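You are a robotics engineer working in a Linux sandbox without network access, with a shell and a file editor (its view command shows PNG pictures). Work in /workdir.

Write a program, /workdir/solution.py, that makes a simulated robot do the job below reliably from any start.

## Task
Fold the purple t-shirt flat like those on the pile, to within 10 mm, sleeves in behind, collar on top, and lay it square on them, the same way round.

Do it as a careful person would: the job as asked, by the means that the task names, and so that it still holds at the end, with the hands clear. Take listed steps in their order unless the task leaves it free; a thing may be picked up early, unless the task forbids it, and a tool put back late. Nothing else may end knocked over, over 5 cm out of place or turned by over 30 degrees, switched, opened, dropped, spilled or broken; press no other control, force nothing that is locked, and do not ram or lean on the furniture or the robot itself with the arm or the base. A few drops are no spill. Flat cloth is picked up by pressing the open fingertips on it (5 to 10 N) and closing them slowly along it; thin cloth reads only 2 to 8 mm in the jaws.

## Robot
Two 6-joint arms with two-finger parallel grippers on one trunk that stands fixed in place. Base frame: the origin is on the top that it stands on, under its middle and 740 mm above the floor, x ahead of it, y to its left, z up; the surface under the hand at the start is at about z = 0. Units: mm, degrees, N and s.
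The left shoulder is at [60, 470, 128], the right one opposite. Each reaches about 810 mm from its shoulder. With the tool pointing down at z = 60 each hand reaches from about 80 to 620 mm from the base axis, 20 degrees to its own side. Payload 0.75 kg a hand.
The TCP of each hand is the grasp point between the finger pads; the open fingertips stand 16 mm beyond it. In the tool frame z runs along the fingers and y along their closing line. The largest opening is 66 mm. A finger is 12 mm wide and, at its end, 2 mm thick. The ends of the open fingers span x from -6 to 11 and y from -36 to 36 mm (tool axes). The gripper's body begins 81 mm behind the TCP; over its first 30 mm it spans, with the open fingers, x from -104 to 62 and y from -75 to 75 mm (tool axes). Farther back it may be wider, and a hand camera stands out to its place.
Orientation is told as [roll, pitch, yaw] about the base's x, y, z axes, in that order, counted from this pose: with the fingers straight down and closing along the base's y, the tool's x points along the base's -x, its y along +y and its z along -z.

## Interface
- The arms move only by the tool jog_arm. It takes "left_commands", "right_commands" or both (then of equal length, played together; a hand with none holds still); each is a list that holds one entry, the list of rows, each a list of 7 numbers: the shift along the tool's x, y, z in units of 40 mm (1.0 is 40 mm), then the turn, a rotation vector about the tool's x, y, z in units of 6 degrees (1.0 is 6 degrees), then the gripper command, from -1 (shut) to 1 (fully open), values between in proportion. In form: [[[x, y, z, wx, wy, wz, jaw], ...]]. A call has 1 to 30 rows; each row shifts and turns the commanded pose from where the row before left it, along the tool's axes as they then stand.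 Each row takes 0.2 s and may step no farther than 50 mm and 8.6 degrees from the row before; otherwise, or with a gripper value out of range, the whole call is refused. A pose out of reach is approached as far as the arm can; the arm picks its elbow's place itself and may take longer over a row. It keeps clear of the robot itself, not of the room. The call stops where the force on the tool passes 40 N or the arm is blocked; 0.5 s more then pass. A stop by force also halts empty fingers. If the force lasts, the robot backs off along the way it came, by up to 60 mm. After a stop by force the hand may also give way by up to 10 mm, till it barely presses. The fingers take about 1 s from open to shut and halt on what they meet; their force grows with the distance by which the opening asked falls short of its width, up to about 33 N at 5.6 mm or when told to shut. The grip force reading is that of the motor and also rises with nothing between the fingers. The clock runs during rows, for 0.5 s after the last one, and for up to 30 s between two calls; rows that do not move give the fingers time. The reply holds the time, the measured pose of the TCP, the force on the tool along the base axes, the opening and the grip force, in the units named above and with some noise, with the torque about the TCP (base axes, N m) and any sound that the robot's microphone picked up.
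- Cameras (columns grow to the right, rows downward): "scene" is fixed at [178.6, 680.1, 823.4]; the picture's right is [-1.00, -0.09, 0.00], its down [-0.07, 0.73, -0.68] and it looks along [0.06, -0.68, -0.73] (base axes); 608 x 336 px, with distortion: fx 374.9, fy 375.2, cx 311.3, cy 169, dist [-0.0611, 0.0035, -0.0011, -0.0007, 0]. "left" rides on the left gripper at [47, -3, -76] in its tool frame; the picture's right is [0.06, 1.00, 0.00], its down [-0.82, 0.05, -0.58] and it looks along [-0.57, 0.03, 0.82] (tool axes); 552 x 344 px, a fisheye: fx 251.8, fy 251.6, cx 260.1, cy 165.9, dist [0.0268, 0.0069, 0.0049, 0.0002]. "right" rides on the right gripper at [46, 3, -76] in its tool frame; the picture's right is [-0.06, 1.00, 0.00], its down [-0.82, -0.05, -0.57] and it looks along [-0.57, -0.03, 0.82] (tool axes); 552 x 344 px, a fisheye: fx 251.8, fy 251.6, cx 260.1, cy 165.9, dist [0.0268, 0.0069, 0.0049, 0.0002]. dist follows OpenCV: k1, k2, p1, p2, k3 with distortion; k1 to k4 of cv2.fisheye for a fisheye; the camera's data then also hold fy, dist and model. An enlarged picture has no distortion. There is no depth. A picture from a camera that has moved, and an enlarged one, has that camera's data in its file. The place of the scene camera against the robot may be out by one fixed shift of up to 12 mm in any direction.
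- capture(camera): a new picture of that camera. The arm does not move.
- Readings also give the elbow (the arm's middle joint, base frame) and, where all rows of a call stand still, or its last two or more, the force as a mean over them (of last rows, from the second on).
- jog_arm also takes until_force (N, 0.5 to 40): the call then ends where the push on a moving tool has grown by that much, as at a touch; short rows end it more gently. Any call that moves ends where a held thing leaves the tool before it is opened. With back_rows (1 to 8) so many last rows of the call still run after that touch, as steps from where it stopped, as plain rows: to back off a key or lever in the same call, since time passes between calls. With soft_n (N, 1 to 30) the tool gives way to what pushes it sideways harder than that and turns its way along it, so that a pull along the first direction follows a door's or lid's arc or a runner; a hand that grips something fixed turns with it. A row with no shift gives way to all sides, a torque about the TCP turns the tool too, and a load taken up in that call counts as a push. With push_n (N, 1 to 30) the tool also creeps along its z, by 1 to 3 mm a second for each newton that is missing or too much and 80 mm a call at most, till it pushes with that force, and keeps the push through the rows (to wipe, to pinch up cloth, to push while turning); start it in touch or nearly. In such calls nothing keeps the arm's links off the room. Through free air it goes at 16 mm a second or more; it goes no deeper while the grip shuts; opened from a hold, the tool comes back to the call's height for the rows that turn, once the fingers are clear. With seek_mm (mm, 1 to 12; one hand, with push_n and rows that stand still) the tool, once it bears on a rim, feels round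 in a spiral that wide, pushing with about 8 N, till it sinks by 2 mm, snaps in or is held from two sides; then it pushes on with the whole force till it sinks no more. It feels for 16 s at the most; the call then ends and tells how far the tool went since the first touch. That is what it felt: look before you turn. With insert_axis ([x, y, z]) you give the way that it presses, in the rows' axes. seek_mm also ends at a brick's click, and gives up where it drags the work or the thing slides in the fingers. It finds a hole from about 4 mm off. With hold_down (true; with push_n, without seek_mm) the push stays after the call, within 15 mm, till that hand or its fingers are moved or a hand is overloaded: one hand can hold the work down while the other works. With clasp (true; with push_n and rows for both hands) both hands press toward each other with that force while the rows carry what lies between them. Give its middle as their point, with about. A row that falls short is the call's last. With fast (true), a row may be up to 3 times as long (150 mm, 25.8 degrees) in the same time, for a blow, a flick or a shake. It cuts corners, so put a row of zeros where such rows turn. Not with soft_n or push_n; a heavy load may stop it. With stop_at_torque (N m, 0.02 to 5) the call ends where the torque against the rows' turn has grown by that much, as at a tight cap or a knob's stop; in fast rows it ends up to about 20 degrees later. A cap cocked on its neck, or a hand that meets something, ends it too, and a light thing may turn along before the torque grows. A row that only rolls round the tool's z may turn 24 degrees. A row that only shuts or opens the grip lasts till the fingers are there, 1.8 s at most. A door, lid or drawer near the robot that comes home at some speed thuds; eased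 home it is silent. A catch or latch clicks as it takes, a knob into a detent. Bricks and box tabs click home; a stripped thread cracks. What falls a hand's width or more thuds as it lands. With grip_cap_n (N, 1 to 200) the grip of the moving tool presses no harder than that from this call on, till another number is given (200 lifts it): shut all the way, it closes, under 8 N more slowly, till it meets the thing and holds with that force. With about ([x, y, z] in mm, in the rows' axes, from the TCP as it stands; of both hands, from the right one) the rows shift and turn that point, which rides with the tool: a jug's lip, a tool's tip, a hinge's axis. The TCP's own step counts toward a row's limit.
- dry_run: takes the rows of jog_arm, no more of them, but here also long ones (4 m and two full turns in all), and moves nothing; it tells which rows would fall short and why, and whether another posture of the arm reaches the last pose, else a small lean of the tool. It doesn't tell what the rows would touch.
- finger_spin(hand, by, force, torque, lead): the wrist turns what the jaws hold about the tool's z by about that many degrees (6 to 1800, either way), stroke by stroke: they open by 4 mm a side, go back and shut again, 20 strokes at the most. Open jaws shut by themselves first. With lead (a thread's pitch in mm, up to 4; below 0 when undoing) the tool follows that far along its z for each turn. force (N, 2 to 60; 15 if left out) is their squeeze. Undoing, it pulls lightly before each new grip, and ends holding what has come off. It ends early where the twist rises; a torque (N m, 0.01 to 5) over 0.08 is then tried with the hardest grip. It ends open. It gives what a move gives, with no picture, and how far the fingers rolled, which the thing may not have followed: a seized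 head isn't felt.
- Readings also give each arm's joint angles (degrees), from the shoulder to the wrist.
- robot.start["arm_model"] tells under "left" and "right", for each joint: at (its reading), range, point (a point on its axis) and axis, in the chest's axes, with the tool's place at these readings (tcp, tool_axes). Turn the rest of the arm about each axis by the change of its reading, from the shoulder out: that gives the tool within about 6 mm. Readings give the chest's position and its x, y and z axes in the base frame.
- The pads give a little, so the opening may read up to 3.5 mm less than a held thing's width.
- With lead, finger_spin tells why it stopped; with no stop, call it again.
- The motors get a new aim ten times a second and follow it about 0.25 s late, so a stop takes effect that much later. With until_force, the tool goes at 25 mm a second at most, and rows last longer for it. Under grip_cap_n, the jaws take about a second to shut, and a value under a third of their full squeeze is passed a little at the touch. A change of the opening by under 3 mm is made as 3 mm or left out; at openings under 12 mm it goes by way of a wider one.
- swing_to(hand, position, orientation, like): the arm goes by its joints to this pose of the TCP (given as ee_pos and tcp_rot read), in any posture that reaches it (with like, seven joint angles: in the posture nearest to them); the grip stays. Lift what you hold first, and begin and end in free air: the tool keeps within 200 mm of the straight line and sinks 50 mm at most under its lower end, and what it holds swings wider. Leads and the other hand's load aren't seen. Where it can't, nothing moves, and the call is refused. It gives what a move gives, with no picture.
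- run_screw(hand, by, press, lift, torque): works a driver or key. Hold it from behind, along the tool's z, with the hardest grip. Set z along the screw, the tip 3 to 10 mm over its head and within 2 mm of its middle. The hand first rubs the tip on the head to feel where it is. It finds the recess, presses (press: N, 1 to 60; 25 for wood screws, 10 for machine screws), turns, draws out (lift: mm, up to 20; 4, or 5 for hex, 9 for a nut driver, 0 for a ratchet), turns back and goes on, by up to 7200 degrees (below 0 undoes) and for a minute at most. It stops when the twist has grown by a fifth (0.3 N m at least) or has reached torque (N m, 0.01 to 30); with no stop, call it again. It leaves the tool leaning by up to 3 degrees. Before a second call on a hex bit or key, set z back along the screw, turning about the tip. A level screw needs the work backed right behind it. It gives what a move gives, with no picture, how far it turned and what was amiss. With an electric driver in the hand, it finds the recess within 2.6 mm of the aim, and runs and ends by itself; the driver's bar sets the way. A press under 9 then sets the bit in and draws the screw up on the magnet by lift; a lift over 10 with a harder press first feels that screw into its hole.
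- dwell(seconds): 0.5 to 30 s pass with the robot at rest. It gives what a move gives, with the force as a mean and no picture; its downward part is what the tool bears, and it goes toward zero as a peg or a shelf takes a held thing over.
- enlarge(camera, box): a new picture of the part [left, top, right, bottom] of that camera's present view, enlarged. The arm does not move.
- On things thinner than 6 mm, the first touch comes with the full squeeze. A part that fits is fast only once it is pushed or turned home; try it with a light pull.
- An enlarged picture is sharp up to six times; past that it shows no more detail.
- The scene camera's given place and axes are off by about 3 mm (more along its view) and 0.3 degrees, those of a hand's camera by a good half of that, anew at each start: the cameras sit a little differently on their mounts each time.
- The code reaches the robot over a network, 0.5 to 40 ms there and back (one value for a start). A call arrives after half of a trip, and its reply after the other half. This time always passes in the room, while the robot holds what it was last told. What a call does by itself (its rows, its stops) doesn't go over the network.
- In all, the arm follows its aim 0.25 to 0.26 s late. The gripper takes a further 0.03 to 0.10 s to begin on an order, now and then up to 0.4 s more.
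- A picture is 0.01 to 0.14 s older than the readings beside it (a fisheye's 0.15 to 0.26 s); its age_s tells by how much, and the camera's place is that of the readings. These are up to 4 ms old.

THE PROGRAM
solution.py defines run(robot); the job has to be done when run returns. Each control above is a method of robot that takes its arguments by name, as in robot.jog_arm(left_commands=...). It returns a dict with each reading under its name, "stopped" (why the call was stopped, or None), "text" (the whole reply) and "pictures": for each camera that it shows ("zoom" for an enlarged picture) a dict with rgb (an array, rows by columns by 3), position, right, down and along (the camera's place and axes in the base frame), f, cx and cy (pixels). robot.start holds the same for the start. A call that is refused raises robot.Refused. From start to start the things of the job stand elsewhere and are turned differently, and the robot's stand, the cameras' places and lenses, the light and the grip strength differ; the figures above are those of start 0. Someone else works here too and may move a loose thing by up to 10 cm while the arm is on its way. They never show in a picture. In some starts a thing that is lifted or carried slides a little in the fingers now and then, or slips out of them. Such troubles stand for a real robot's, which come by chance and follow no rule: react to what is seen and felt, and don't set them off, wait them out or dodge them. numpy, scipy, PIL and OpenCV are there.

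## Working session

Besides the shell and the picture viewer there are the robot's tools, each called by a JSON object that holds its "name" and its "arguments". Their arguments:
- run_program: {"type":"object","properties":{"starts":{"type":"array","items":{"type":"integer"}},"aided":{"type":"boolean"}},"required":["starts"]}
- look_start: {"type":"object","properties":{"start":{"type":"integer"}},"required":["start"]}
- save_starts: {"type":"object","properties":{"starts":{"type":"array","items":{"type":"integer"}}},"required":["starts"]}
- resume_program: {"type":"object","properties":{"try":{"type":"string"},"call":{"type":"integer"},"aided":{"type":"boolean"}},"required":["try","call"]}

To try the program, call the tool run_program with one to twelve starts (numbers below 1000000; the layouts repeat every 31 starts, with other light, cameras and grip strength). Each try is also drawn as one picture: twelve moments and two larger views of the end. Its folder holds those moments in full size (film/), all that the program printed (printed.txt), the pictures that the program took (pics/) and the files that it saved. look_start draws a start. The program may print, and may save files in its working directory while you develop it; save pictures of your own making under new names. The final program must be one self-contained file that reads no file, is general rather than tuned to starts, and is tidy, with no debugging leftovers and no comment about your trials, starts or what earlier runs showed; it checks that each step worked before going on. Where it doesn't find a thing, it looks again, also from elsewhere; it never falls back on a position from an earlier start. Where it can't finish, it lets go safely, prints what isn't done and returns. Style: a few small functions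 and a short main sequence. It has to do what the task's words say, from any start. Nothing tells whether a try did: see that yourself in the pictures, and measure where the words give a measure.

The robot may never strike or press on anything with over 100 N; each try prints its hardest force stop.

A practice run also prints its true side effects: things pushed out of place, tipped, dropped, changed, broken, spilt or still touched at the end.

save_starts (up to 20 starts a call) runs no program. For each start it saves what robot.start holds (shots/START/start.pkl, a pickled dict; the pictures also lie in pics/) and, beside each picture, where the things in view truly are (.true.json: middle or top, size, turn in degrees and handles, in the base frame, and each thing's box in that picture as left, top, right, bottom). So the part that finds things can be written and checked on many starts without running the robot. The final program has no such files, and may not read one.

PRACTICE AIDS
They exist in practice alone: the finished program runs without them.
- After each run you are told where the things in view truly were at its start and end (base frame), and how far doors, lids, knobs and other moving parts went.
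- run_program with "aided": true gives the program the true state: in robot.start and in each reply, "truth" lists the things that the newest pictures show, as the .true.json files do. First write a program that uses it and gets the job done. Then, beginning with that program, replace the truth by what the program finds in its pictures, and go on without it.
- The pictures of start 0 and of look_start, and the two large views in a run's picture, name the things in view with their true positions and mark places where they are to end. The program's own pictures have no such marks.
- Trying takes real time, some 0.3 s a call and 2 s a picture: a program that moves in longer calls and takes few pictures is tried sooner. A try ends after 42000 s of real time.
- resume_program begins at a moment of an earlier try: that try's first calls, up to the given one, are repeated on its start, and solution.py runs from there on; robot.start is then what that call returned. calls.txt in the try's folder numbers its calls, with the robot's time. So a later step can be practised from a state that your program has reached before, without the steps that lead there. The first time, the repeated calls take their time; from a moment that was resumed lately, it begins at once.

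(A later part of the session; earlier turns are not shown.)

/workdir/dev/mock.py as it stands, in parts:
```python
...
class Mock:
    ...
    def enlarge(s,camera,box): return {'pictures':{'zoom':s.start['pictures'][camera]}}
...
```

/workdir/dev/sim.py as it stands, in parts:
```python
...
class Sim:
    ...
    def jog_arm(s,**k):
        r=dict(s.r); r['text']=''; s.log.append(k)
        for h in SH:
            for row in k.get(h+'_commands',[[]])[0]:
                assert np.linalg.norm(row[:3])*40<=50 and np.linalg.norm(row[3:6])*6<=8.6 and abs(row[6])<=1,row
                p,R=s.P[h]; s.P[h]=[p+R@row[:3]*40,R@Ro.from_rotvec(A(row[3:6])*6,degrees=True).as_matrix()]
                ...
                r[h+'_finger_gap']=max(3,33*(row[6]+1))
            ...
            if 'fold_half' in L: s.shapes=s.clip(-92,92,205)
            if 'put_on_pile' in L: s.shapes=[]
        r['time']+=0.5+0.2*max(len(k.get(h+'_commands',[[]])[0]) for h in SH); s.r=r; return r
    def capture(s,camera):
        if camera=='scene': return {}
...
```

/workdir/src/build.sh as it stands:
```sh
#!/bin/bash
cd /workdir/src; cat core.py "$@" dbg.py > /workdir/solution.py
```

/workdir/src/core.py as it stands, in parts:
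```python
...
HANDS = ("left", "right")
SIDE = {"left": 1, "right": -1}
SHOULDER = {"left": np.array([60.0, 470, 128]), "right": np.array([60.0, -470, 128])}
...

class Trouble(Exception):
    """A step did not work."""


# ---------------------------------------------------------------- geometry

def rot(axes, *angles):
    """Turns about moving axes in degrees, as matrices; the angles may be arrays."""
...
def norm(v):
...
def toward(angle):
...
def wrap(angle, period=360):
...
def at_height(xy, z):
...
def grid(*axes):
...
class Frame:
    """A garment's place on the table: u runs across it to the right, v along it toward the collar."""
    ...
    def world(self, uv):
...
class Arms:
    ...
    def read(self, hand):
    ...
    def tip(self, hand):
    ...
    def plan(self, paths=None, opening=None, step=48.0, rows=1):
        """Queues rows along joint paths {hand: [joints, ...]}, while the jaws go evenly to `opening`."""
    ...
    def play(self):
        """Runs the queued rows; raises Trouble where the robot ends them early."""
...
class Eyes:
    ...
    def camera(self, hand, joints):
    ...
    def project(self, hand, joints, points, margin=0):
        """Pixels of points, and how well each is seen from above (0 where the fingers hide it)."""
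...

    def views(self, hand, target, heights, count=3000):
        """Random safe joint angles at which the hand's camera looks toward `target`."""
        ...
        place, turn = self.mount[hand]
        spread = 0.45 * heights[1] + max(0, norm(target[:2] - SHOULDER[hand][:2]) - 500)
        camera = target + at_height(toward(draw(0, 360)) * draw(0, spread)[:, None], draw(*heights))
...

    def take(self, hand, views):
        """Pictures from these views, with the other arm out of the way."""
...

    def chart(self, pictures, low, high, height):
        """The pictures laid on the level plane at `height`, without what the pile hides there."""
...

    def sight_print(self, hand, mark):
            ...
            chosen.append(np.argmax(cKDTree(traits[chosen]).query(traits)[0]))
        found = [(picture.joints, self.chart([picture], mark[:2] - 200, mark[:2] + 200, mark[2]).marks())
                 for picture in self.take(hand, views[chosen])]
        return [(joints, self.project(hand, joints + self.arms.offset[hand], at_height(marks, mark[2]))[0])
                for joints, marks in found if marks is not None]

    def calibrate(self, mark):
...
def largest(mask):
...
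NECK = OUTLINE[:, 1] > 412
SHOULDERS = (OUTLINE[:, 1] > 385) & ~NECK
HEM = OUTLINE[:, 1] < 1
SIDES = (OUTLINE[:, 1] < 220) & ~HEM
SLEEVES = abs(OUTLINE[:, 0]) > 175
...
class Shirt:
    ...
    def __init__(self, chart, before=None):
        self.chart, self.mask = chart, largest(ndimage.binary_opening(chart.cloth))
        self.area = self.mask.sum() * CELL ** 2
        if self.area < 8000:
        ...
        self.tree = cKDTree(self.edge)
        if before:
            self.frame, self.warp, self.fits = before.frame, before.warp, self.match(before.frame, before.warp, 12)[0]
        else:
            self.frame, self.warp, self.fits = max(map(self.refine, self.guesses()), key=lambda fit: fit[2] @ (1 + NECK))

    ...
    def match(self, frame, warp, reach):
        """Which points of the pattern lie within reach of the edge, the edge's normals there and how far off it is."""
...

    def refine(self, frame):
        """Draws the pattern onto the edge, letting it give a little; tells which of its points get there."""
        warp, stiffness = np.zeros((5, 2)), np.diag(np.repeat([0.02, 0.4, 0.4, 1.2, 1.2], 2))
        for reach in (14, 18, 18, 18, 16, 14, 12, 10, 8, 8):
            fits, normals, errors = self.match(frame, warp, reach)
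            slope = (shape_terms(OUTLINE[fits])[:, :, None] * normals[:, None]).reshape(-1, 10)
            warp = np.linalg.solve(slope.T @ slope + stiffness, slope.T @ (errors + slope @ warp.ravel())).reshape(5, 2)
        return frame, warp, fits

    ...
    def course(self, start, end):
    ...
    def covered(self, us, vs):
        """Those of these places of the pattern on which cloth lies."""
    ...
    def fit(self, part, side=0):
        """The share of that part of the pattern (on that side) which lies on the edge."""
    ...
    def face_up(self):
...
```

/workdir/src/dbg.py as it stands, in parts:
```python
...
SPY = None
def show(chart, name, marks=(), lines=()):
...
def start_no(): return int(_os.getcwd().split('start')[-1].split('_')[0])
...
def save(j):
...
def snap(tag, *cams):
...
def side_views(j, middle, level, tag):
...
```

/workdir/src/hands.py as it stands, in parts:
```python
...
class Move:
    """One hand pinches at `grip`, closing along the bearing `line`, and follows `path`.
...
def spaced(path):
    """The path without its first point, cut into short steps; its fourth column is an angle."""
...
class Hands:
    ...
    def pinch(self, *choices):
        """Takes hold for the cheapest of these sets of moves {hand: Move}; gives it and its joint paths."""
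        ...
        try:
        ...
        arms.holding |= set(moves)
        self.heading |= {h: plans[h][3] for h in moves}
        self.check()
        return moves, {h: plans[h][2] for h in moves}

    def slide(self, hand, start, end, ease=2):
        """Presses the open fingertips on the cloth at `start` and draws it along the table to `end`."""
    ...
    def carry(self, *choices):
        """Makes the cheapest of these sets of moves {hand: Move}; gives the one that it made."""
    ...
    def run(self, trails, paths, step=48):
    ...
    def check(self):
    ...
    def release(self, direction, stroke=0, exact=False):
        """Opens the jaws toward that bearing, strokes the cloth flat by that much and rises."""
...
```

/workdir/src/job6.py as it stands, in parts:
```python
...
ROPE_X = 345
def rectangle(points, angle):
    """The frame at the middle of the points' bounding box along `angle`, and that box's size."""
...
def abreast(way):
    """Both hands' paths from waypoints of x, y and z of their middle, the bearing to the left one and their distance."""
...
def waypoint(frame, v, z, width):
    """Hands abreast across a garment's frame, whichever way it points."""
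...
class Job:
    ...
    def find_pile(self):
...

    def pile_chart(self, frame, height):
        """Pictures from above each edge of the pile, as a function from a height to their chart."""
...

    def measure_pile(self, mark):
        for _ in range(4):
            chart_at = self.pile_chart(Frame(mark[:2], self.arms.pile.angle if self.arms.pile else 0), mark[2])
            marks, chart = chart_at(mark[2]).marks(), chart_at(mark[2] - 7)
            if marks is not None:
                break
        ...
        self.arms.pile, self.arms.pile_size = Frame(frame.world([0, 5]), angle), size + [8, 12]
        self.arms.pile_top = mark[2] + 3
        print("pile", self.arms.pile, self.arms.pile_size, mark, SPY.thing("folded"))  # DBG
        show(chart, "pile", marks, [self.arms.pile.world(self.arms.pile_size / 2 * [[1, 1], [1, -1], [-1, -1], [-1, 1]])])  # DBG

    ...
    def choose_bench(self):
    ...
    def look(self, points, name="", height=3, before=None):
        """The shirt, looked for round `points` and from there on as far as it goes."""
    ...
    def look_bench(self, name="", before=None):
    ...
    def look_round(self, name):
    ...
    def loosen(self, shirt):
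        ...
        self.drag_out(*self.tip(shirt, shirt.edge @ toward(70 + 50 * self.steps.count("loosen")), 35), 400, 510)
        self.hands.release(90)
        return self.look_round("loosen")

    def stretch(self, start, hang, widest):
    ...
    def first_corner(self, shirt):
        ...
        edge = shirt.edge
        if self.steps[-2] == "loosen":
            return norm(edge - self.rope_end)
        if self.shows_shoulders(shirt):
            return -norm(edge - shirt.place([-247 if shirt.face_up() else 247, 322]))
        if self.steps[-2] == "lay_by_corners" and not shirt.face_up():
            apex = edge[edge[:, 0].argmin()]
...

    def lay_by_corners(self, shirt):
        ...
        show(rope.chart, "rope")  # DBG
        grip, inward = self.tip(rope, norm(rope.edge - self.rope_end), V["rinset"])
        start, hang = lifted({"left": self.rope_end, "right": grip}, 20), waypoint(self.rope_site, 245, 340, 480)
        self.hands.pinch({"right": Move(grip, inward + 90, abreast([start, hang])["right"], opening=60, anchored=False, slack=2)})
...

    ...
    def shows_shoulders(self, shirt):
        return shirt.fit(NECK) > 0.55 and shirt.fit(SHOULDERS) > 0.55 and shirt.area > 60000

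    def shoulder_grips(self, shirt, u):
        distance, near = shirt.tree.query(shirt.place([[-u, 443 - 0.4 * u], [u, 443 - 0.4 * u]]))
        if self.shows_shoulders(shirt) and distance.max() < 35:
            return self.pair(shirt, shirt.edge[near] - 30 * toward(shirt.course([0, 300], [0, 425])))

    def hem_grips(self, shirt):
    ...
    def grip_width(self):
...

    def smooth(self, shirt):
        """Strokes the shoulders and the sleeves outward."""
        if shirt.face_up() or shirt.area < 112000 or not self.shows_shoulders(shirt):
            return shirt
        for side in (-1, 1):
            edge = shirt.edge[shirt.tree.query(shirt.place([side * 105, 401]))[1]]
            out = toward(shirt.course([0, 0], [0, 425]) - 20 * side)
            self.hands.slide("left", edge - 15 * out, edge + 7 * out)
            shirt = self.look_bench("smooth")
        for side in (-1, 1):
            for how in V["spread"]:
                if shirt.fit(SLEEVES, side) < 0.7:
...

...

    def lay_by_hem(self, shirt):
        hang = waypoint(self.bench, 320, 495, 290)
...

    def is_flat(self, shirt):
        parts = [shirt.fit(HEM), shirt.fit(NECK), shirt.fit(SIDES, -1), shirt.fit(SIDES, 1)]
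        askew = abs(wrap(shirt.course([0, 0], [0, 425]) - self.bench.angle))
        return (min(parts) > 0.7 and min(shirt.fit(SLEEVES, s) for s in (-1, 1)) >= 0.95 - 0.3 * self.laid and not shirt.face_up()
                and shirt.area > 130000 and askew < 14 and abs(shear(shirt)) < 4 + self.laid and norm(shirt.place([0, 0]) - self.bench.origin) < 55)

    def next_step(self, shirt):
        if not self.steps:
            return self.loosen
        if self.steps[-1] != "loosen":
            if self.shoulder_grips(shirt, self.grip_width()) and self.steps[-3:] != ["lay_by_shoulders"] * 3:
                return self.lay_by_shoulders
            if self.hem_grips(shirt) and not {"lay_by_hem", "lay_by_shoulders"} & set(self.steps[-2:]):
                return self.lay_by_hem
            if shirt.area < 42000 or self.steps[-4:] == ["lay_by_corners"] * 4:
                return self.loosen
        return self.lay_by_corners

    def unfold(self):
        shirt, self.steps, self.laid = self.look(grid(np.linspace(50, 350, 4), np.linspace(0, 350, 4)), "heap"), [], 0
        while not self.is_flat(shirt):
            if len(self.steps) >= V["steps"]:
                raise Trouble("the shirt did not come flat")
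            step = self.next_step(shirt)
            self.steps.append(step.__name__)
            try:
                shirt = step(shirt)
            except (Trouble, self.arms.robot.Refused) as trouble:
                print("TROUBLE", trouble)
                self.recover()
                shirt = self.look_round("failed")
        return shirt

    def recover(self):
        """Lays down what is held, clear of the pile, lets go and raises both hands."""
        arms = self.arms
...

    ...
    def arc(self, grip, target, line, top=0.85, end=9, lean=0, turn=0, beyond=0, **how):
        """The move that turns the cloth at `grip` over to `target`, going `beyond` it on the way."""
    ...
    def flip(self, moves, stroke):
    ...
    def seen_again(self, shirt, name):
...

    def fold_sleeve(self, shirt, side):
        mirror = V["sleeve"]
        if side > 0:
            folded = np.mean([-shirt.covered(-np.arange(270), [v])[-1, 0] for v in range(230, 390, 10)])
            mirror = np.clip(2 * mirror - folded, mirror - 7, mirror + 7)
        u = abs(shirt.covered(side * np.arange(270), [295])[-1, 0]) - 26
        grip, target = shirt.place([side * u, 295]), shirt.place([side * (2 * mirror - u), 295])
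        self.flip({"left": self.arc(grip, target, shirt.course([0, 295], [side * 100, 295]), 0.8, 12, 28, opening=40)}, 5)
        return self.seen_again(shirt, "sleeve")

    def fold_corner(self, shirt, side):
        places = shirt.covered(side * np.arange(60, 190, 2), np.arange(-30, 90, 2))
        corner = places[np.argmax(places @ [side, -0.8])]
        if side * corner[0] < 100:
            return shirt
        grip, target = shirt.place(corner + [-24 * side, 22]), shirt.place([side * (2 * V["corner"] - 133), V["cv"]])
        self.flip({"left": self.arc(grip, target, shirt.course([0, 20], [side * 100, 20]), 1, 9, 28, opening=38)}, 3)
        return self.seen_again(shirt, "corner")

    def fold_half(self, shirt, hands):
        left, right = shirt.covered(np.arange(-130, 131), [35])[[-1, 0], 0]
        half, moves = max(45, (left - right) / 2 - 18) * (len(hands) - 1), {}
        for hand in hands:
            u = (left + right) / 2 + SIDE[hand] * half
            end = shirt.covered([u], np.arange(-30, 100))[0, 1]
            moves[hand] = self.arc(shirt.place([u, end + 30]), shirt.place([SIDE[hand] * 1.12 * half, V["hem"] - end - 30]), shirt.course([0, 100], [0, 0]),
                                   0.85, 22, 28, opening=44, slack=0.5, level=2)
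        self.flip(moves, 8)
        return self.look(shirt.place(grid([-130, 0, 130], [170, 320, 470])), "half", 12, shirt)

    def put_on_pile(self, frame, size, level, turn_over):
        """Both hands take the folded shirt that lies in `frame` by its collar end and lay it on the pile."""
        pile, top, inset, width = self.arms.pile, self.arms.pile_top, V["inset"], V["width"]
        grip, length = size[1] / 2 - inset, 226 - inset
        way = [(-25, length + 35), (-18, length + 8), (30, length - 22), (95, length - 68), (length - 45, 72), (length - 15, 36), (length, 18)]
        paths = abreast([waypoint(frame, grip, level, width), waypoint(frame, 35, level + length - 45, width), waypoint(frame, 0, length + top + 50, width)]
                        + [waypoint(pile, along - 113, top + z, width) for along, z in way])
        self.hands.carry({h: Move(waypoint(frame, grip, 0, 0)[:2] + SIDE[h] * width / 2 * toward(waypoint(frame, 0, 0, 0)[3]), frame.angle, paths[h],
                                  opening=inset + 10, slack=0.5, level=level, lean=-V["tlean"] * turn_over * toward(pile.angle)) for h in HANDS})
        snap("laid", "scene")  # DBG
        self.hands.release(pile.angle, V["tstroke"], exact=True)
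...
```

```bash
cd /workdir/src; cp core.py core_016.py; cp hands.py hands_016.py; python - <<'E'
import re
s=open('core.py').read()
s=s.replace('''class Trouble(Exception):
    """A step did not work."""
''','''class Trouble(Exception):
    """A step did not work."""


class Missed(Trouble):
    """A pinch caught nothing."""
''')
s=s.replace('''        if before:
            self.frame, self.warp, self.fits = before.frame, before.warp, self.match(before.frame, before.warp, 12)[0]
''','''        if before:
            self.frame, self.warp, self.fits = self.refine(before.frame, before.warp, 4)
''')
s=s.replace('''    def refine(self, frame):
        """Draws the pattern onto the edge, letting it give a little; tells which of its points get there."""
        warp, stiffness = np.zeros((5, 2)), np.diag(np.repeat([0.02, 0.4, 0.4, 1.2, 1.2], 2))
''','''    def refine(self, frame, rest=np.zeros((5, 2)), firmness=1):
        """Draws the pattern onto the edge, letting it give a little; tells which of its points get there."""
        warp, stiffness = rest, firmness * np.diag(np.repeat([0.02, 0.4, 0.4, 1.2, 1.2], 2))
''')
s=s.replace('''            warp = np.linalg.solve(slope.T @ slope + stiffness, slope.T @ (errors + slope @ warp.ravel())).reshape(5, 2)
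''','''            errors += slope @ (warp - rest).ravel()
            warp = rest + np.linalg.solve(slope.T @ slope + stiffness, slope.T @ errors).reshape(5, 2)
''')
s=s.replace('''    def views(self, hand, target, heights, count=3000):''','''    def views(self, hand, target, heights, count=3000, slant=0.45):''')
s=s.replace('spread = 0.45 * heights[1] +','spread = slant * heights[1] +')
s=s.replace('''    def chart(self, pictures, low, high, height):''','''    def view_from(self, hand, points, place):
        """The joint angles that show the most of `points` with the camera nearest to `place`."""
        views = self.views(hand, points.mean(0), (260, 430), 6000, 0.9)
        hidden = (self.project(hand, views, points, margin=6)[1] == 0).mean(1)
        return views[np.argmin(norm((self.camera(hand, views)[0] - place) * [1, 1, 0.4]) + 1000 * hidden)]

    def chart(self, pictures, low, high, height):''')
s=s.replace('''        found = [(picture.joints, self.chart([picture], mark[:2] - 200, mark[:2] + 200, mark[2]).marks())
                 for picture in self.take(hand, views[chosen])]
        return [(joints, self.project(hand, joints + self.arms.offset[hand], at_height(marks, mark[2]))[0])
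                for joints, marks in found if marks is not None]
''','''        return self.sightings(self.take(hand, views[chosen]), mark)

    def sightings(self, pictures, mark):
        found = [(picture, self.chart([picture], mark[:2] - 200, mark[:2] + 200, mark[2]).marks()) for picture in pictures]
        return [(p.joints, self.project(p.hand, p.joints + self.arms.offset[p.hand], at_height(marks, mark[2]))[0])
                for p, marks in found if marks is not None]

    def find_print(self, pictures, mark):
        """The three marks of the print near `mark`, in space, from one hand's pictures; or None."""
        hand, sightings = pictures[0].hand, self.sightings(pictures, mark)
        if len(sightings) < 2:
            return None
        joints, pixels = map(np.array, zip(*sightings))
        misfit = lambda x: (self.project(hand, joints + self.arms.offset[hand], x.reshape(3, 3))[0] - pixels).ravel()
        return least_squares(misfit, np.tile(mark, 3), loss="soft_l1").x.reshape(3, 3)

    def section(self, pictures, middle, height):
        """The points round `middle` on the level plane at `height` that all pictures show as cloth."""
        charts = [self.chart([picture], middle - 220, middle + 220, height) for picture in pictures]
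        inside = np.all([chart.cloth | ~chart.seen for chart in charts], 0) & np.any([chart.seen for chart in charts], 0)
        return charts[0].xy[largest(ndimage.binary_opening(ndimage.binary_fill_holes(inside)))]
''')
open('core.py','w').write(s)
h=open('hands.py').read()
h=h.replace('''        self.heading |= {h: plans[h][3] for h in moves}
        self.check()
''','''        self.heading |= {h: plans[h][3] for h in moves}
        if not all(map(arms.holds, moves)):
            raise Missed("the pinch caught nothing")
''')
open('hands.py','w').write(h)

j=open('job6.py').read()
a=j.index('    def pile_chart('); b=j.index('    def measure_pile(')
j=j[:a]+'''    def pile_pictures(self, frame, height, leans=(0,)):
        """Pictures of each edge of the pile, from above it and, with a lean, from across the pile."""
        hand, views = "right" if frame.origin[1] < 0 else "left", []
        for out, along in (([0, 115], [95, 0]), ([95, 0], [0, 115]), ([0, -115], [95, 0]), ([-95, 0], [0, 115])):
            for lean in leans:
                points = frame.world(grid([0.2, 1, 1.3], [-1.1, -0.5, 0, 0.5, 1.1]) @ [out, along])
                place = frame.world(np.multiply(out, 1 - 3 * lean))
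                views.append(self.eyes.view_from(hand, at_height(points, height), np.append(place, height + 300)))
        pictures = self.eyes.take(hand, views)
        _pickle.dump([(p.hand, p.joints, p.rgb) for p in pictures], open(f"p{SPY.charts + 1:02d}.pkl", "wb"))  # DBG
        return pictures

'''+j[b:]
j=j.replace('''            chart_at = self.pile_chart(Frame(mark[:2], self.arms.pile.angle if self.arms.pile else 0), mark[2])
            marks, chart = chart_at(mark[2]).marks(), chart_at(mark[2] - 7)
''','''            pictures = self.pile_pictures(Frame(mark[:2], self.arms.pile.angle if self.arms.pile else 0), mark[2])
            chart, top = (self.eyes.chart(pictures, mark[:2] - 220, mark[:2] + 220, mark[2] - below) for below in (7, 0))
            marks = top.marks()
''')
j=j.replace('''        self.arms.pile_top = mark[2] + 3
''','''        self.arms.pile_top, self.pile_print = mark[2] + 3, at_height(marks, mark[2])
''')
j=j.replace('''        self.hands.release(90)
        return self.look_round("loosen")
''','''        return self.let_trail()

    def let_trail(self):
        self.hands.release(90)
        shirt = self.look_round("loosen")
        shirt.drawn_from = self.rope_end
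        return shirt
''')
j=j.replace('''        if self.steps[-2] == "loosen":
            return norm(edge - self.rope_end)
''','''        if shirt.drawn_from is not None:
            return norm(edge - shirt.drawn_from)
''')
j=j.replace('''        if self.steps[-2] == "lay_by_corners" and not shirt.face_up():''','''        if self.steps[-2:-1] == ["lay_by_corners"] and not shirt.face_up():''')
j=j.replace('''        grip, inward = self.tip(rope, norm(rope.edge - self.rope_end), V["rinset"])
''','''        grip, inward = self.tip(rope, norm(rope.edge - self.rope_end), 18)
        if norm(grip - SHOULDER["right"][:2]) > 690:
            return self.let_trail()
''')
j=j.replace('''        return shirt.fit(NECK) > 0.55 and shirt.fit(SHOULDERS) > 0.55 and shirt.area > 60000
''','''        return min(shirt.fit(NECK), shirt.fit(SHOULDERS)) > 0.55 and shirt.area > 60000 or shirt.fits.mean() > 0.65
''')
j=j.replace('distance.max() < 35:','distance.max() < 45:')
a=j.index('    def smooth('); b=j.index('    def lay_by_hem(')
j=j[:a]+'''    def smooth(self, shirt):
        """Strokes the shoulders outward."""
        if shirt.face_up() or shirt.area < 120000 or not self.shows_shoulders(shirt):
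            return shirt
        for side in (-1, 1):
            edge = shirt.edge[shirt.tree.query(shirt.place([side * 105, 401]))[1]]
            out = toward(shirt.course([0, 0], [0, 425]) - 20 * side)
            self.hands.slide("left", edge - 15 * out, edge + 7 * out)
        return self.look_bench("smooth")

'''+j[b:]
a=j.index('    def is_flat('); b=j.index('    def recover(')
j=j[:a]+'''    def is_flat(self, shirt):
        ease = max(0, self.laid - 1)
        body = min(shirt.fit(HEM), shirt.fit(NECK | SHOULDERS), shirt.fit(SIDES, -1), shirt.fit(SIDES, 1))
        sleeves = min(shirt.fit(SLEEVES, side) for side in (-1, 1))
        askew = abs(wrap(shirt.course([0, 0], [0, 425]) - self.bench.angle))
        return (body > 0.7 and sleeves >= 0.75 - 0.12 * ease and shirt.area > 137000 - 2000 * ease and not shirt.face_up()
                and askew < 14 and abs(shear(shirt)) < 5 + ease and norm(shirt.place([0, 0]) - self.bench.origin) < 55)

    def next_step(self, shirt):
        if shirt.drawn_from is None:
            if self.shoulder_grips(shirt, self.grip_width()) and self.steps[-3:] != ["lay_by_shoulders"] * 3:
                return self.lay_by_shoulders
            if self.hem_grips(shirt) and not {"lay_by_hem", "lay_by_shoulders"} & set(self.steps[-2:]):
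                return self.lay_by_hem
            if shirt.area < 42000 or self.steps[-4:] == ["lay_by_corners"] * 4 or not self.steps and shirt.area < 70000:
                return self.loosen
        return self.lay_by_corners

    def unfold(self, shirt):
        self.steps, self.laid = [], 0
        while not self.is_flat(shirt):
            if len(self.steps) >= 16:
                raise Trouble("the shirt did not come flat")
            step = self.next_step(shirt)
            self.steps.append(step.__name__)
            clock(50)  # DBG
            try:
                shirt = step(shirt)
            except (Trouble, self.arms.robot.Refused) as trouble:
                print("TROUBLE", trouble)
                self.recover()
                shirt = self.look_round("failed")
        return shirt

'''+j[b:]
a=j.index('    def fold_sleeve(')
j=j[:a]+'''    def fold_sleeve(self, shirt, side):
        mirror = V["sleeve"]
        if side > 0:
            folded = np.mean([-shirt.covered(-np.arange(270), [v])[-1, 0] for v in range(230, 390, 10)])
            mirror = np.clip(2 * mirror - folded, mirror - 6, mirror + 6)
        u = abs(shirt.covered(side * np.arange(270), [295])[-1, 0]) - 26
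        grip, target = shirt.place([side * u, 295]), shirt.place([side * (2 * mirror - u), V["sv"]])
        self.flip({"left": self.arc(grip, target, shirt.course([0, 295], [side * 100, 295]), 0.8, 12, 28, opening=40)}, 5)
        return self.seen_again(shirt, "sleeve")

    def fold_corner(self, shirt, side):
        across, along = shirt.course([0, 20], [side * 100, 20]), shirt.course([0, 0], [0, 100])
        grip = self.tip(shirt, shirt.edge @ (toward(across) - 0.8 * toward(along)), 30)[0]
        target = shirt.place([side * (2 * V["corner"] - 135), 20])
        self.flip({"left": self.arc(grip, target, across, V["ctop"], 14 + 4 * side, V["clean"], opening=46)}, 6)
        return self.seen_again(shirt, "corner")

    def fold_half(self, shirt):
        left, right = shirt.covered(np.arange(-130, 131), [25])[[-1, 0], 0]
        half, moves = max(34, (left - right) / 2 - 20), {}
        for hand in HANDS:
            u = (left + right) / 2 + SIDE[hand] * half
            end = shirt.covered([u], np.arange(-30, 100))[0, 1]
            moves[hand] = self.arc(shirt.place([u, end + 30]), shirt.place([SIDE[hand] * 1.08 * half, V["hem"] - end - 30]), shirt.course([0, 100], [0, 0]),
                                   0.85, 22, 28, opening=44, slack=0.5, level=2)
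        self.flip(moves, 8)
        package = self.look(shirt.place(grid([-130, 0, 130], [170, 320, 470])), "half", 12, shirt)
        package.frame, package.warp = shirt.frame, shirt.warp
        return package

    def transfer(self, shirt):
        """Both hands take the folded shirt by its fold and lay it on the pile, which turns it face up."""
        frame, size = rectangle(shirt.points, shirt.course([0, 215], [0, 425]))
        local = frame.local(shirt.points)
        low, high = np.percentile(local[local[:, 1] < 45 - size[1] / 2, 0], [1, 99])
        frame, width = Frame(frame.world([(low + high) / 2, 0]), frame.angle), high - low - V["margin"]
        fold = np.mean([local[abs(local[:, 0] - (low + high + side * width) / 2) < 8, 1].min() for side in (-1, 1)]) + 30
        print("package", frame, size, low, high)  # DBG
        pile, top = self.arms.pile, self.arms.pile_top
        way = ((139, 228), (132, 201), (84, 171), (19, 125), (-34, 72), (-64, 34), (-79, 16))
        paths = abreast([waypoint(frame, fold, 0, width), waypoint(frame, -35, 148, width), waypoint(frame, 0, top + 228, width)]
                        + [waypoint(pile, v, top + z, width + 6) for v, z in way])
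        moves, trails = self.hands.pinch({h: Move(frame.world([SIDE[h] * width / 2, fold]), frame.angle + 180, paths[h], opening=48, slack=0.5, level=5,
                                                  lean=30 * toward(pile.angle)) for h in HANDS})
        n = int(np.argmax(paths["left"][:, 2] >= top + 227.9)) + 1  # DBG
        if V["peek"]:  # DBG
            self.arms.plan({h: trails[h][:n] for h in HANDS}); self.arms.play(); peek(self.arms.tip("left") + [0, -70, -110])  # DBG
            trails = {h: trails[h][n:] for h in HANDS}  # DBG
        self.hands.run(trails, paths)
        self.hands.release(pile.angle + 180, 12, exact=True)

    def retry(self, step, shirt, *what):
        for _ in range(3):
            try:
                return step(shirt, *what)
            except Missed as trouble:
                print("TROUBLE", trouble)
                self.recover()
                shirt = self.look_bench("missed", shirt)
        raise Trouble("the cloth could not be pinched")

    def fold(self, shirt):
        for side in (-1, 1):
            shirt = self.retry(self.fold_sleeve, shirt, side)
            shirt = self.retry(self.fold_corner, shirt, side)
            if shirt.covered(side * np.arange(270), np.arange(20, 390, 10))[:, 0].__abs__().max() > 125:
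                raise Trouble("a side did not stay folded")
        shirt = self.retry(self.fold_half, shirt)
        self.measure_pile(np.append(self.arms.pile.origin, self.arms.pile_top - 3))
        self.retry(self.transfer, shirt)

    def judge(self):
        pile, top = self.arms.pile, self.arms.pile_top
        pictures = self.pile_pictures(pile, top + 10, (0, 1))
        marks = self.eyes.find_print(pictures, np.append(pile.origin, top + 22))
        section = self.eyes.section(pictures, pile.origin, top + 13)
        frame, size = rectangle(section, pile.angle)
        print("JUDGE size", size, "off", pile.local(frame.origin), "print", marks is not None and (np.c_[pile.local(marks[:, :2]) - pile.local(self.pile_print[:, :2]), marks[:, 2] - top]).round().tolist())  # DBG
        show(self.eyes.chart(pictures, pile.origin - 220, pile.origin + 220, top + 14), "end", lines=[pile.world(self.arms.pile_size / 2 * [[1, 1], [1, -1], [-1, -1], [-1, 1]])])  # DBG
        save(self)  # DBG
        side_views(self, pile.origin, top + 10, "side")  # DBG

    def take_back(self):
        """The right hand takes the shirt off the pile and puts it on the table."""
        pile, start = self.arms.pile, [ROPE_X - 25, self.rope_start + 40]
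        grip = pile.world([0, 60])
        path = spaced([[*grip, self.arms.pile_top, 0], [*grip, 420, 0], [*start, 420, 0], [start[0], 150, 60, 0]])
        self.hands.carry({"right": Move(grip, pile.angle, path, opening=60, anchored=False, slack=2, level=self.arms.pile_top + 8)})
        self.hands.release(90)


def shear(shirt):
    return wrap(shirt.course([0, 0], [0, 425]) - shirt.course([-100, 220], [100, 220]) - 90)


V = {}
STARTS = [0, 1, 9, 12, 20, 27, 6, 14, 24, 26, 3, 21]


def job(robot):
    k = STARTS.index(start_no()) if start_no() in STARTS else 0
    j = Job(robot)
    j.find_pile()
    j.choose_bench()
    for attempt in range(5):
        n = k + 5 * attempt
        V.update(su=[(140, 170), (165, 135)][n % 2], sleeve=86, sv=[295, 275][(n // 2) % 2], corner=[54, 64][n % 2], hem=412,
                 ctop=[1, 0.75][(n // 4) % 2], clean=[28, 45][(n // 4) % 2], margin=[34, 50][(n // 3) % 2], peek=n % 3 == 0)
        print(V)
        clock(45)
        try:
            j.fold(j.unfold(j.look_round("heap")))
            j.judge()
            clock(45)
            j.take_back()
        except (Trouble, robot.Refused) as trouble:
            print("TROUBLE 3", trouble)
            j.recover()
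'''
open('job7.py','w').write(j)
s=open('core.py').read()
s=s.replace('''        self.chart, self.mask = chart, largest(ndimage.binary_opening(chart.cloth))
''','''        self.chart, self.mask, self.drawn_from = chart, largest(ndimage.binary_opening(chart.cloth)), None
''')
open('core.py','w').write(s)
d=open('dbg.py').read()
d+='''T0 = _time.time()
def clock(minutes):
    if _time.time() - T0 > 60 * minutes: raise TimeoutError('time cap')
def peek(point):
    c = SPY.start['pictures']['scene']; d = np.asarray(point) - c['position']; z = d @ c['along']
    u, v = c['cx'] + c['f'] * (d @ c['right']) / z, c['cy'] + c['f'] * (d @ c['down']) / z
    box = [int(np.clip(x, 0, m)) for x, m in zip((u - 85, v - 60, u + 85, v + 60), (607, 335, 607, 335))]
    try: SPY.enlarge(camera='scene', box=box); print(f'   snap peek zoom {SPY.n}')
    except Exception as e: print('peek', e)
    snap('peek', 'left', 'right')
'''
open('dbg.py','w').write(d)
E
grep -n "def look_round" -A2 job7.py; grep -n 'heap' job6.py | cut -c1-200; sed -n 50,80p ../dev/sim.py
```

```text
111:    def look_round(self, name):
112-        return self.look(grid(np.linspace(130, 570, 6), self.rope_start + np.linspace(-40, 600, 7)), name)
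113-
126:        """Draws the heap out, so that a corner trails behind."""
276:        shirt, self.steps, self.laid = self.look(grid(np.linspace(50, 350, 4), np.linspace(0, 350, 4)), "heap"), [], 0
def load():
    sp=importlib.util.spec_from_file_location('sol','/workdir/solution.py'); S=importlib.util.module_from_spec(sp); sys.modules['sol']=S; sp.loader.exec_module(S); return S
if __name__=='__main__':
    n=int(sys.argv[1]); os.system(f'rm -rf /tmp/m_start{n}'); os.makedirs(f'/tmp/m_start{n}'); os.chdir(f'/tmp/m_start{n}')
    S=load(); m=Sim(n,S); S.run(m); print(m.d)
```

```bash
cd /workdir/src; ./build.sh hands.py job7.py; cd ../dev; sed -i "s/if 'put_on_pile' in L: s.shapes=\[\]/if 'transfer' in L: s.shapes=[]\n            if 'take_back' in L: raise TimeoutError('done')/; s/    def capture(s,camera):/    def enlarge(s,**k): return {}\n    def capture(s,camera):/" sim.py; for s in 0 1; do (FLAT=1 timeout 500 python sim.py $s 2>&1 | tail -3 | cut -c1-200) & done; wait; for s in 0 1; do grep -vE "^#|snap|^lag|== chart" /tmp/m_start$s/log.txt | tail -22 | cut -c1-210; done
```

```text
{'left': array([0., 0., 0., 0., 0., 0.]), 'right': array([0., 0., 0., 0., 0., 0.])}
{'left': array([0., 0., 0., 0., 0., 0.]), 'right': array([0., 0., 0., 0., 0., 0.])}
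    j.take_back()
    ~~~~~~~~~~~^^
  File "/workdir/solution.py", line 1105, in take_back
    self.hands.release(90)
    ~~~~~~~~~~~~~~~~~~^^^^
  File "/workdir/solution.py", line 694, in release
    self.rise(hands)
    ~~~~~~~~~^^^^^^^
  File "/workdir/solution.py", line 699, in rise
    self.arms.play()
    ~~~~~~~~~~~~~~^^
  File "/workdir/solution.py", line 190, in play
    self.reply = self.robot.jog_arm(**{hand + "_commands": [self.rows(hand, states)] for hand in moving})
                 ~~~~~~~~~~~~~~~~~~^^^^^^^^^^^^^^^^^^^^^^^^^^^^^^^^^^^^^^^^^^^^^^^^^^^^^^^^^^^^^^^^^^^^^^
  File "/workdir/solution.py", line 1148, in call
    t = _time.time(); r = getattr(s.robot, name)(**k); s.n += 1
                          ~~~~~~~~~~~~~~~~~~~~~~^^^^^
  File "/workdir/dev/sim.py", line 37, in jog_arm
    if 'take_back' in L: raise TimeoutError('done')
                         ^^^^^^^^^^^^^^^^^^^^^^^^^^
TimeoutError: done
END Sat Jan  2 05:21:46 2027
    j.take_back()
    ~~~~~~~~~~~^^
  File "/workdir/solution.py", line 1105, in take_back
    self.hands.release(90)
    ~~~~~~~~~~~~~~~~~~^^^^
  File "/workdir/solution.py", line 694, in release
    self.rise(hands)
    ~~~~~~~~~^^^^^^^
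  File "/workdir/solution.py", line 699, in rise
    self.arms.play()
    ~~~~~~~~~~~~~~^^
  File "/workdir/solution.py", line 190, in play
    self.reply = self.robot.jog_arm(**{hand + "_commands": [self.rows(hand, states)] for hand in moving})
                 ~~~~~~~~~~~~~~~~~~^^^^^^^^^^^^^^^^^^^^^^^^^^^^^^^^^^^^^^^^^^^^^^^^^^^^^^^^^^^^^^^^^^^^^^
  File "/workdir/solution.py", line 1148, in call
    t = _time.time(); r = getattr(s.robot, name)(**k); s.n += 1
                          ~~~~~~~~~~~~~~~~~~~~~~^^^^^
  File "/workdir/dev/sim.py", line 37, in jog_arm
    if 'take_back' in L: raise TimeoutError('done')
                         ^^^^^^^^^^^^^^^^^^^^^^^^^^
TimeoutError: done
END Sat Jan  2 05:21:46 2027
```

```bash
for s in 0 1; do grep -E "^touch|JUDGE|TROUBLE|sim:|package|^pile" /tmp/m_start$s/log.txt | sed 's/array//g; s/  */ /g' | cut -c1-230; done
```

```text
pile Frame(origin=([ 185.1, -182.9]), angle=np.float64(12.860983208959212)) [198.9 244.4] [ 125.7 -196.4 61.9] {'name': 'folded purple t-shirt', 'centre': [180.0, -184.0, 52.0], 'size': [189.0, 229.0, 21.0], 'yaw': -77.0, 'tilt': 
touch 8 {'left': (([160., 12.]), -109, ([237., 237., 19., 0.]), ([-35., -3., 139., -37., 43., 11.]))}
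touch 31 {'left': (([440., -10.]), -109, ([495., 142., 17., 0.]), ([-36., 29., 89., -6., 39., -13.]))}
touch 5 {'left': (([293., 400.]), 71, ([213., 165., 19., 0.]), ([-72., 21., 103., 15., 77., -60.]))}
touch 38 {'left': (([528., 245.]), 71, ([478., 92., 25., 0.]), ([-51., 50., 49., 23., 84., -35.]))}
touch 113 {'left': (([503., 189.]), -19, ([168., 309., 29., 0.]), ([ -50., -15., 144., -7., 56., -116.])), 'right': (([454., 51.]), -19, ([118., 160., 29., 0.]), ([ 90., 45., 60., -20., 52., 28.]))}
pile Frame(origin=([ 184.5, -182.5]), angle=np.float64(12.884627464927703)) [198.7 242.1] [ 185.1 -182.9 61.9] {'name': 'folded purple t-shirt', 'centre': [180.0, -184.0, 52.0], 'size': [189.0, 229.0, 21.0], 'yaw': -77.0, 'tilt': 
package Frame(origin=([204.3, 214.7]), angle=np.float64(161.18543160525456)) [184.3 224.1] -90.06647931104322 89.79796487228522
touch 121 {'left': (([305., 258.]), 341, ([ 91., -126., 81., 32.]), ([ -77., 33., 76., -40., 50., -159.])), 'right': (([258., 119.]), 341, ([ 124., -274., 81., 32.]), ([ 78., -31., 145., -7., 57., 159.]))}
JUDGE size [169.9 201. ] off [ 1.6 -6.4] print [[0.0, 0.0, -2.0], [0.0, 0.0, -2.0], [0.0, 0.0, -3.0]]
touch 30 {'right': (([ 243., -169.]), 13, ([320., 150., 60., 0.]), ([ 69., 51., 43., -7., 58., -31.]))}
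pile Frame(origin=([ 264.4, -278.8]), angle=np.float64(-4.222130737296709)) [198.8 244.2] [ 203.6 -275.1 62.2] {'name': 'folded purple t-shirt', 'centre': [259.0, -279.0, 52.0], 'size': [189.0, 229.0, 21.0], 'yaw': -94.0, 'tilt': 
touch 8 {'left': (([160., 14.]), -109, ([236., 236., 19., 0.]), ([-35., -3., 139., -37., 42., 11.]))}
touch 28 {'left': (([440., -10.]), -109, ([488., 123., 17., 0.]), ([-33., 32., 85., -22., 45., -0.]))}
touch 5 {'left': (([292., 400.]), 71, ([213., 165., 19., 0.]), ([-73., 21., 103., 15., 77., -60.]))}
touch 37 {'left': (([527., 245.]), 71, ([484., 111., 25., 0.]), ([-51., 55., 42., 28., 92., -33.]))}
touch 102 {'left': (([501., 189.]), -20, ([169., 308., 29., 0.]), ([ -44., -19., 148., -14., 52., -105.])), 'right': (([454., 51.]), -20, ([118., 161., 29., 0.]), ([ 90., 45., 60., -20., 52., 29.]))}
pile Frame(origin=([ 263.6, -280.1]), angle=np.float64(-3.976425527277854)) [200.2 242.1] [ 264.4 -278.8 62.2] {'name': 'folded purple t-shirt', 'centre': [259.0, -279.0, 52.0], 'size': [189.0, 229.0, 21.0], 'yaw': -94.0, 'tilt': 
package Frame(origin=([203.9, 215.8]), angle=np.float64(160.40945065278092)) [184.3 224.7] -89.23812143879024 90.38608514594625
touch 103 {'left': (([305., 257.]), 340, ([ 190., -199., 81., 16.]), ([ -77., 51., 41., -8., 57., -160.])), 'right': (([256., 120.]), 340, ([ 179., -350., 81., 16.]), ([ 15., -42., 154., 26., 64., -82.]))}
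JUDGE size [164.9 200. ] off [-0.3 -1.9] print [[0.0, -0.0, -3.0], [1.0, 0.0, -3.0], [0.0, 0.0, -3.0]]
touch 28 {'right': (([ 323., -284.]), -4, ([320., 150., 60., 0.]), ([ 69., 51., 43., -7., 58., -14.]))}
```

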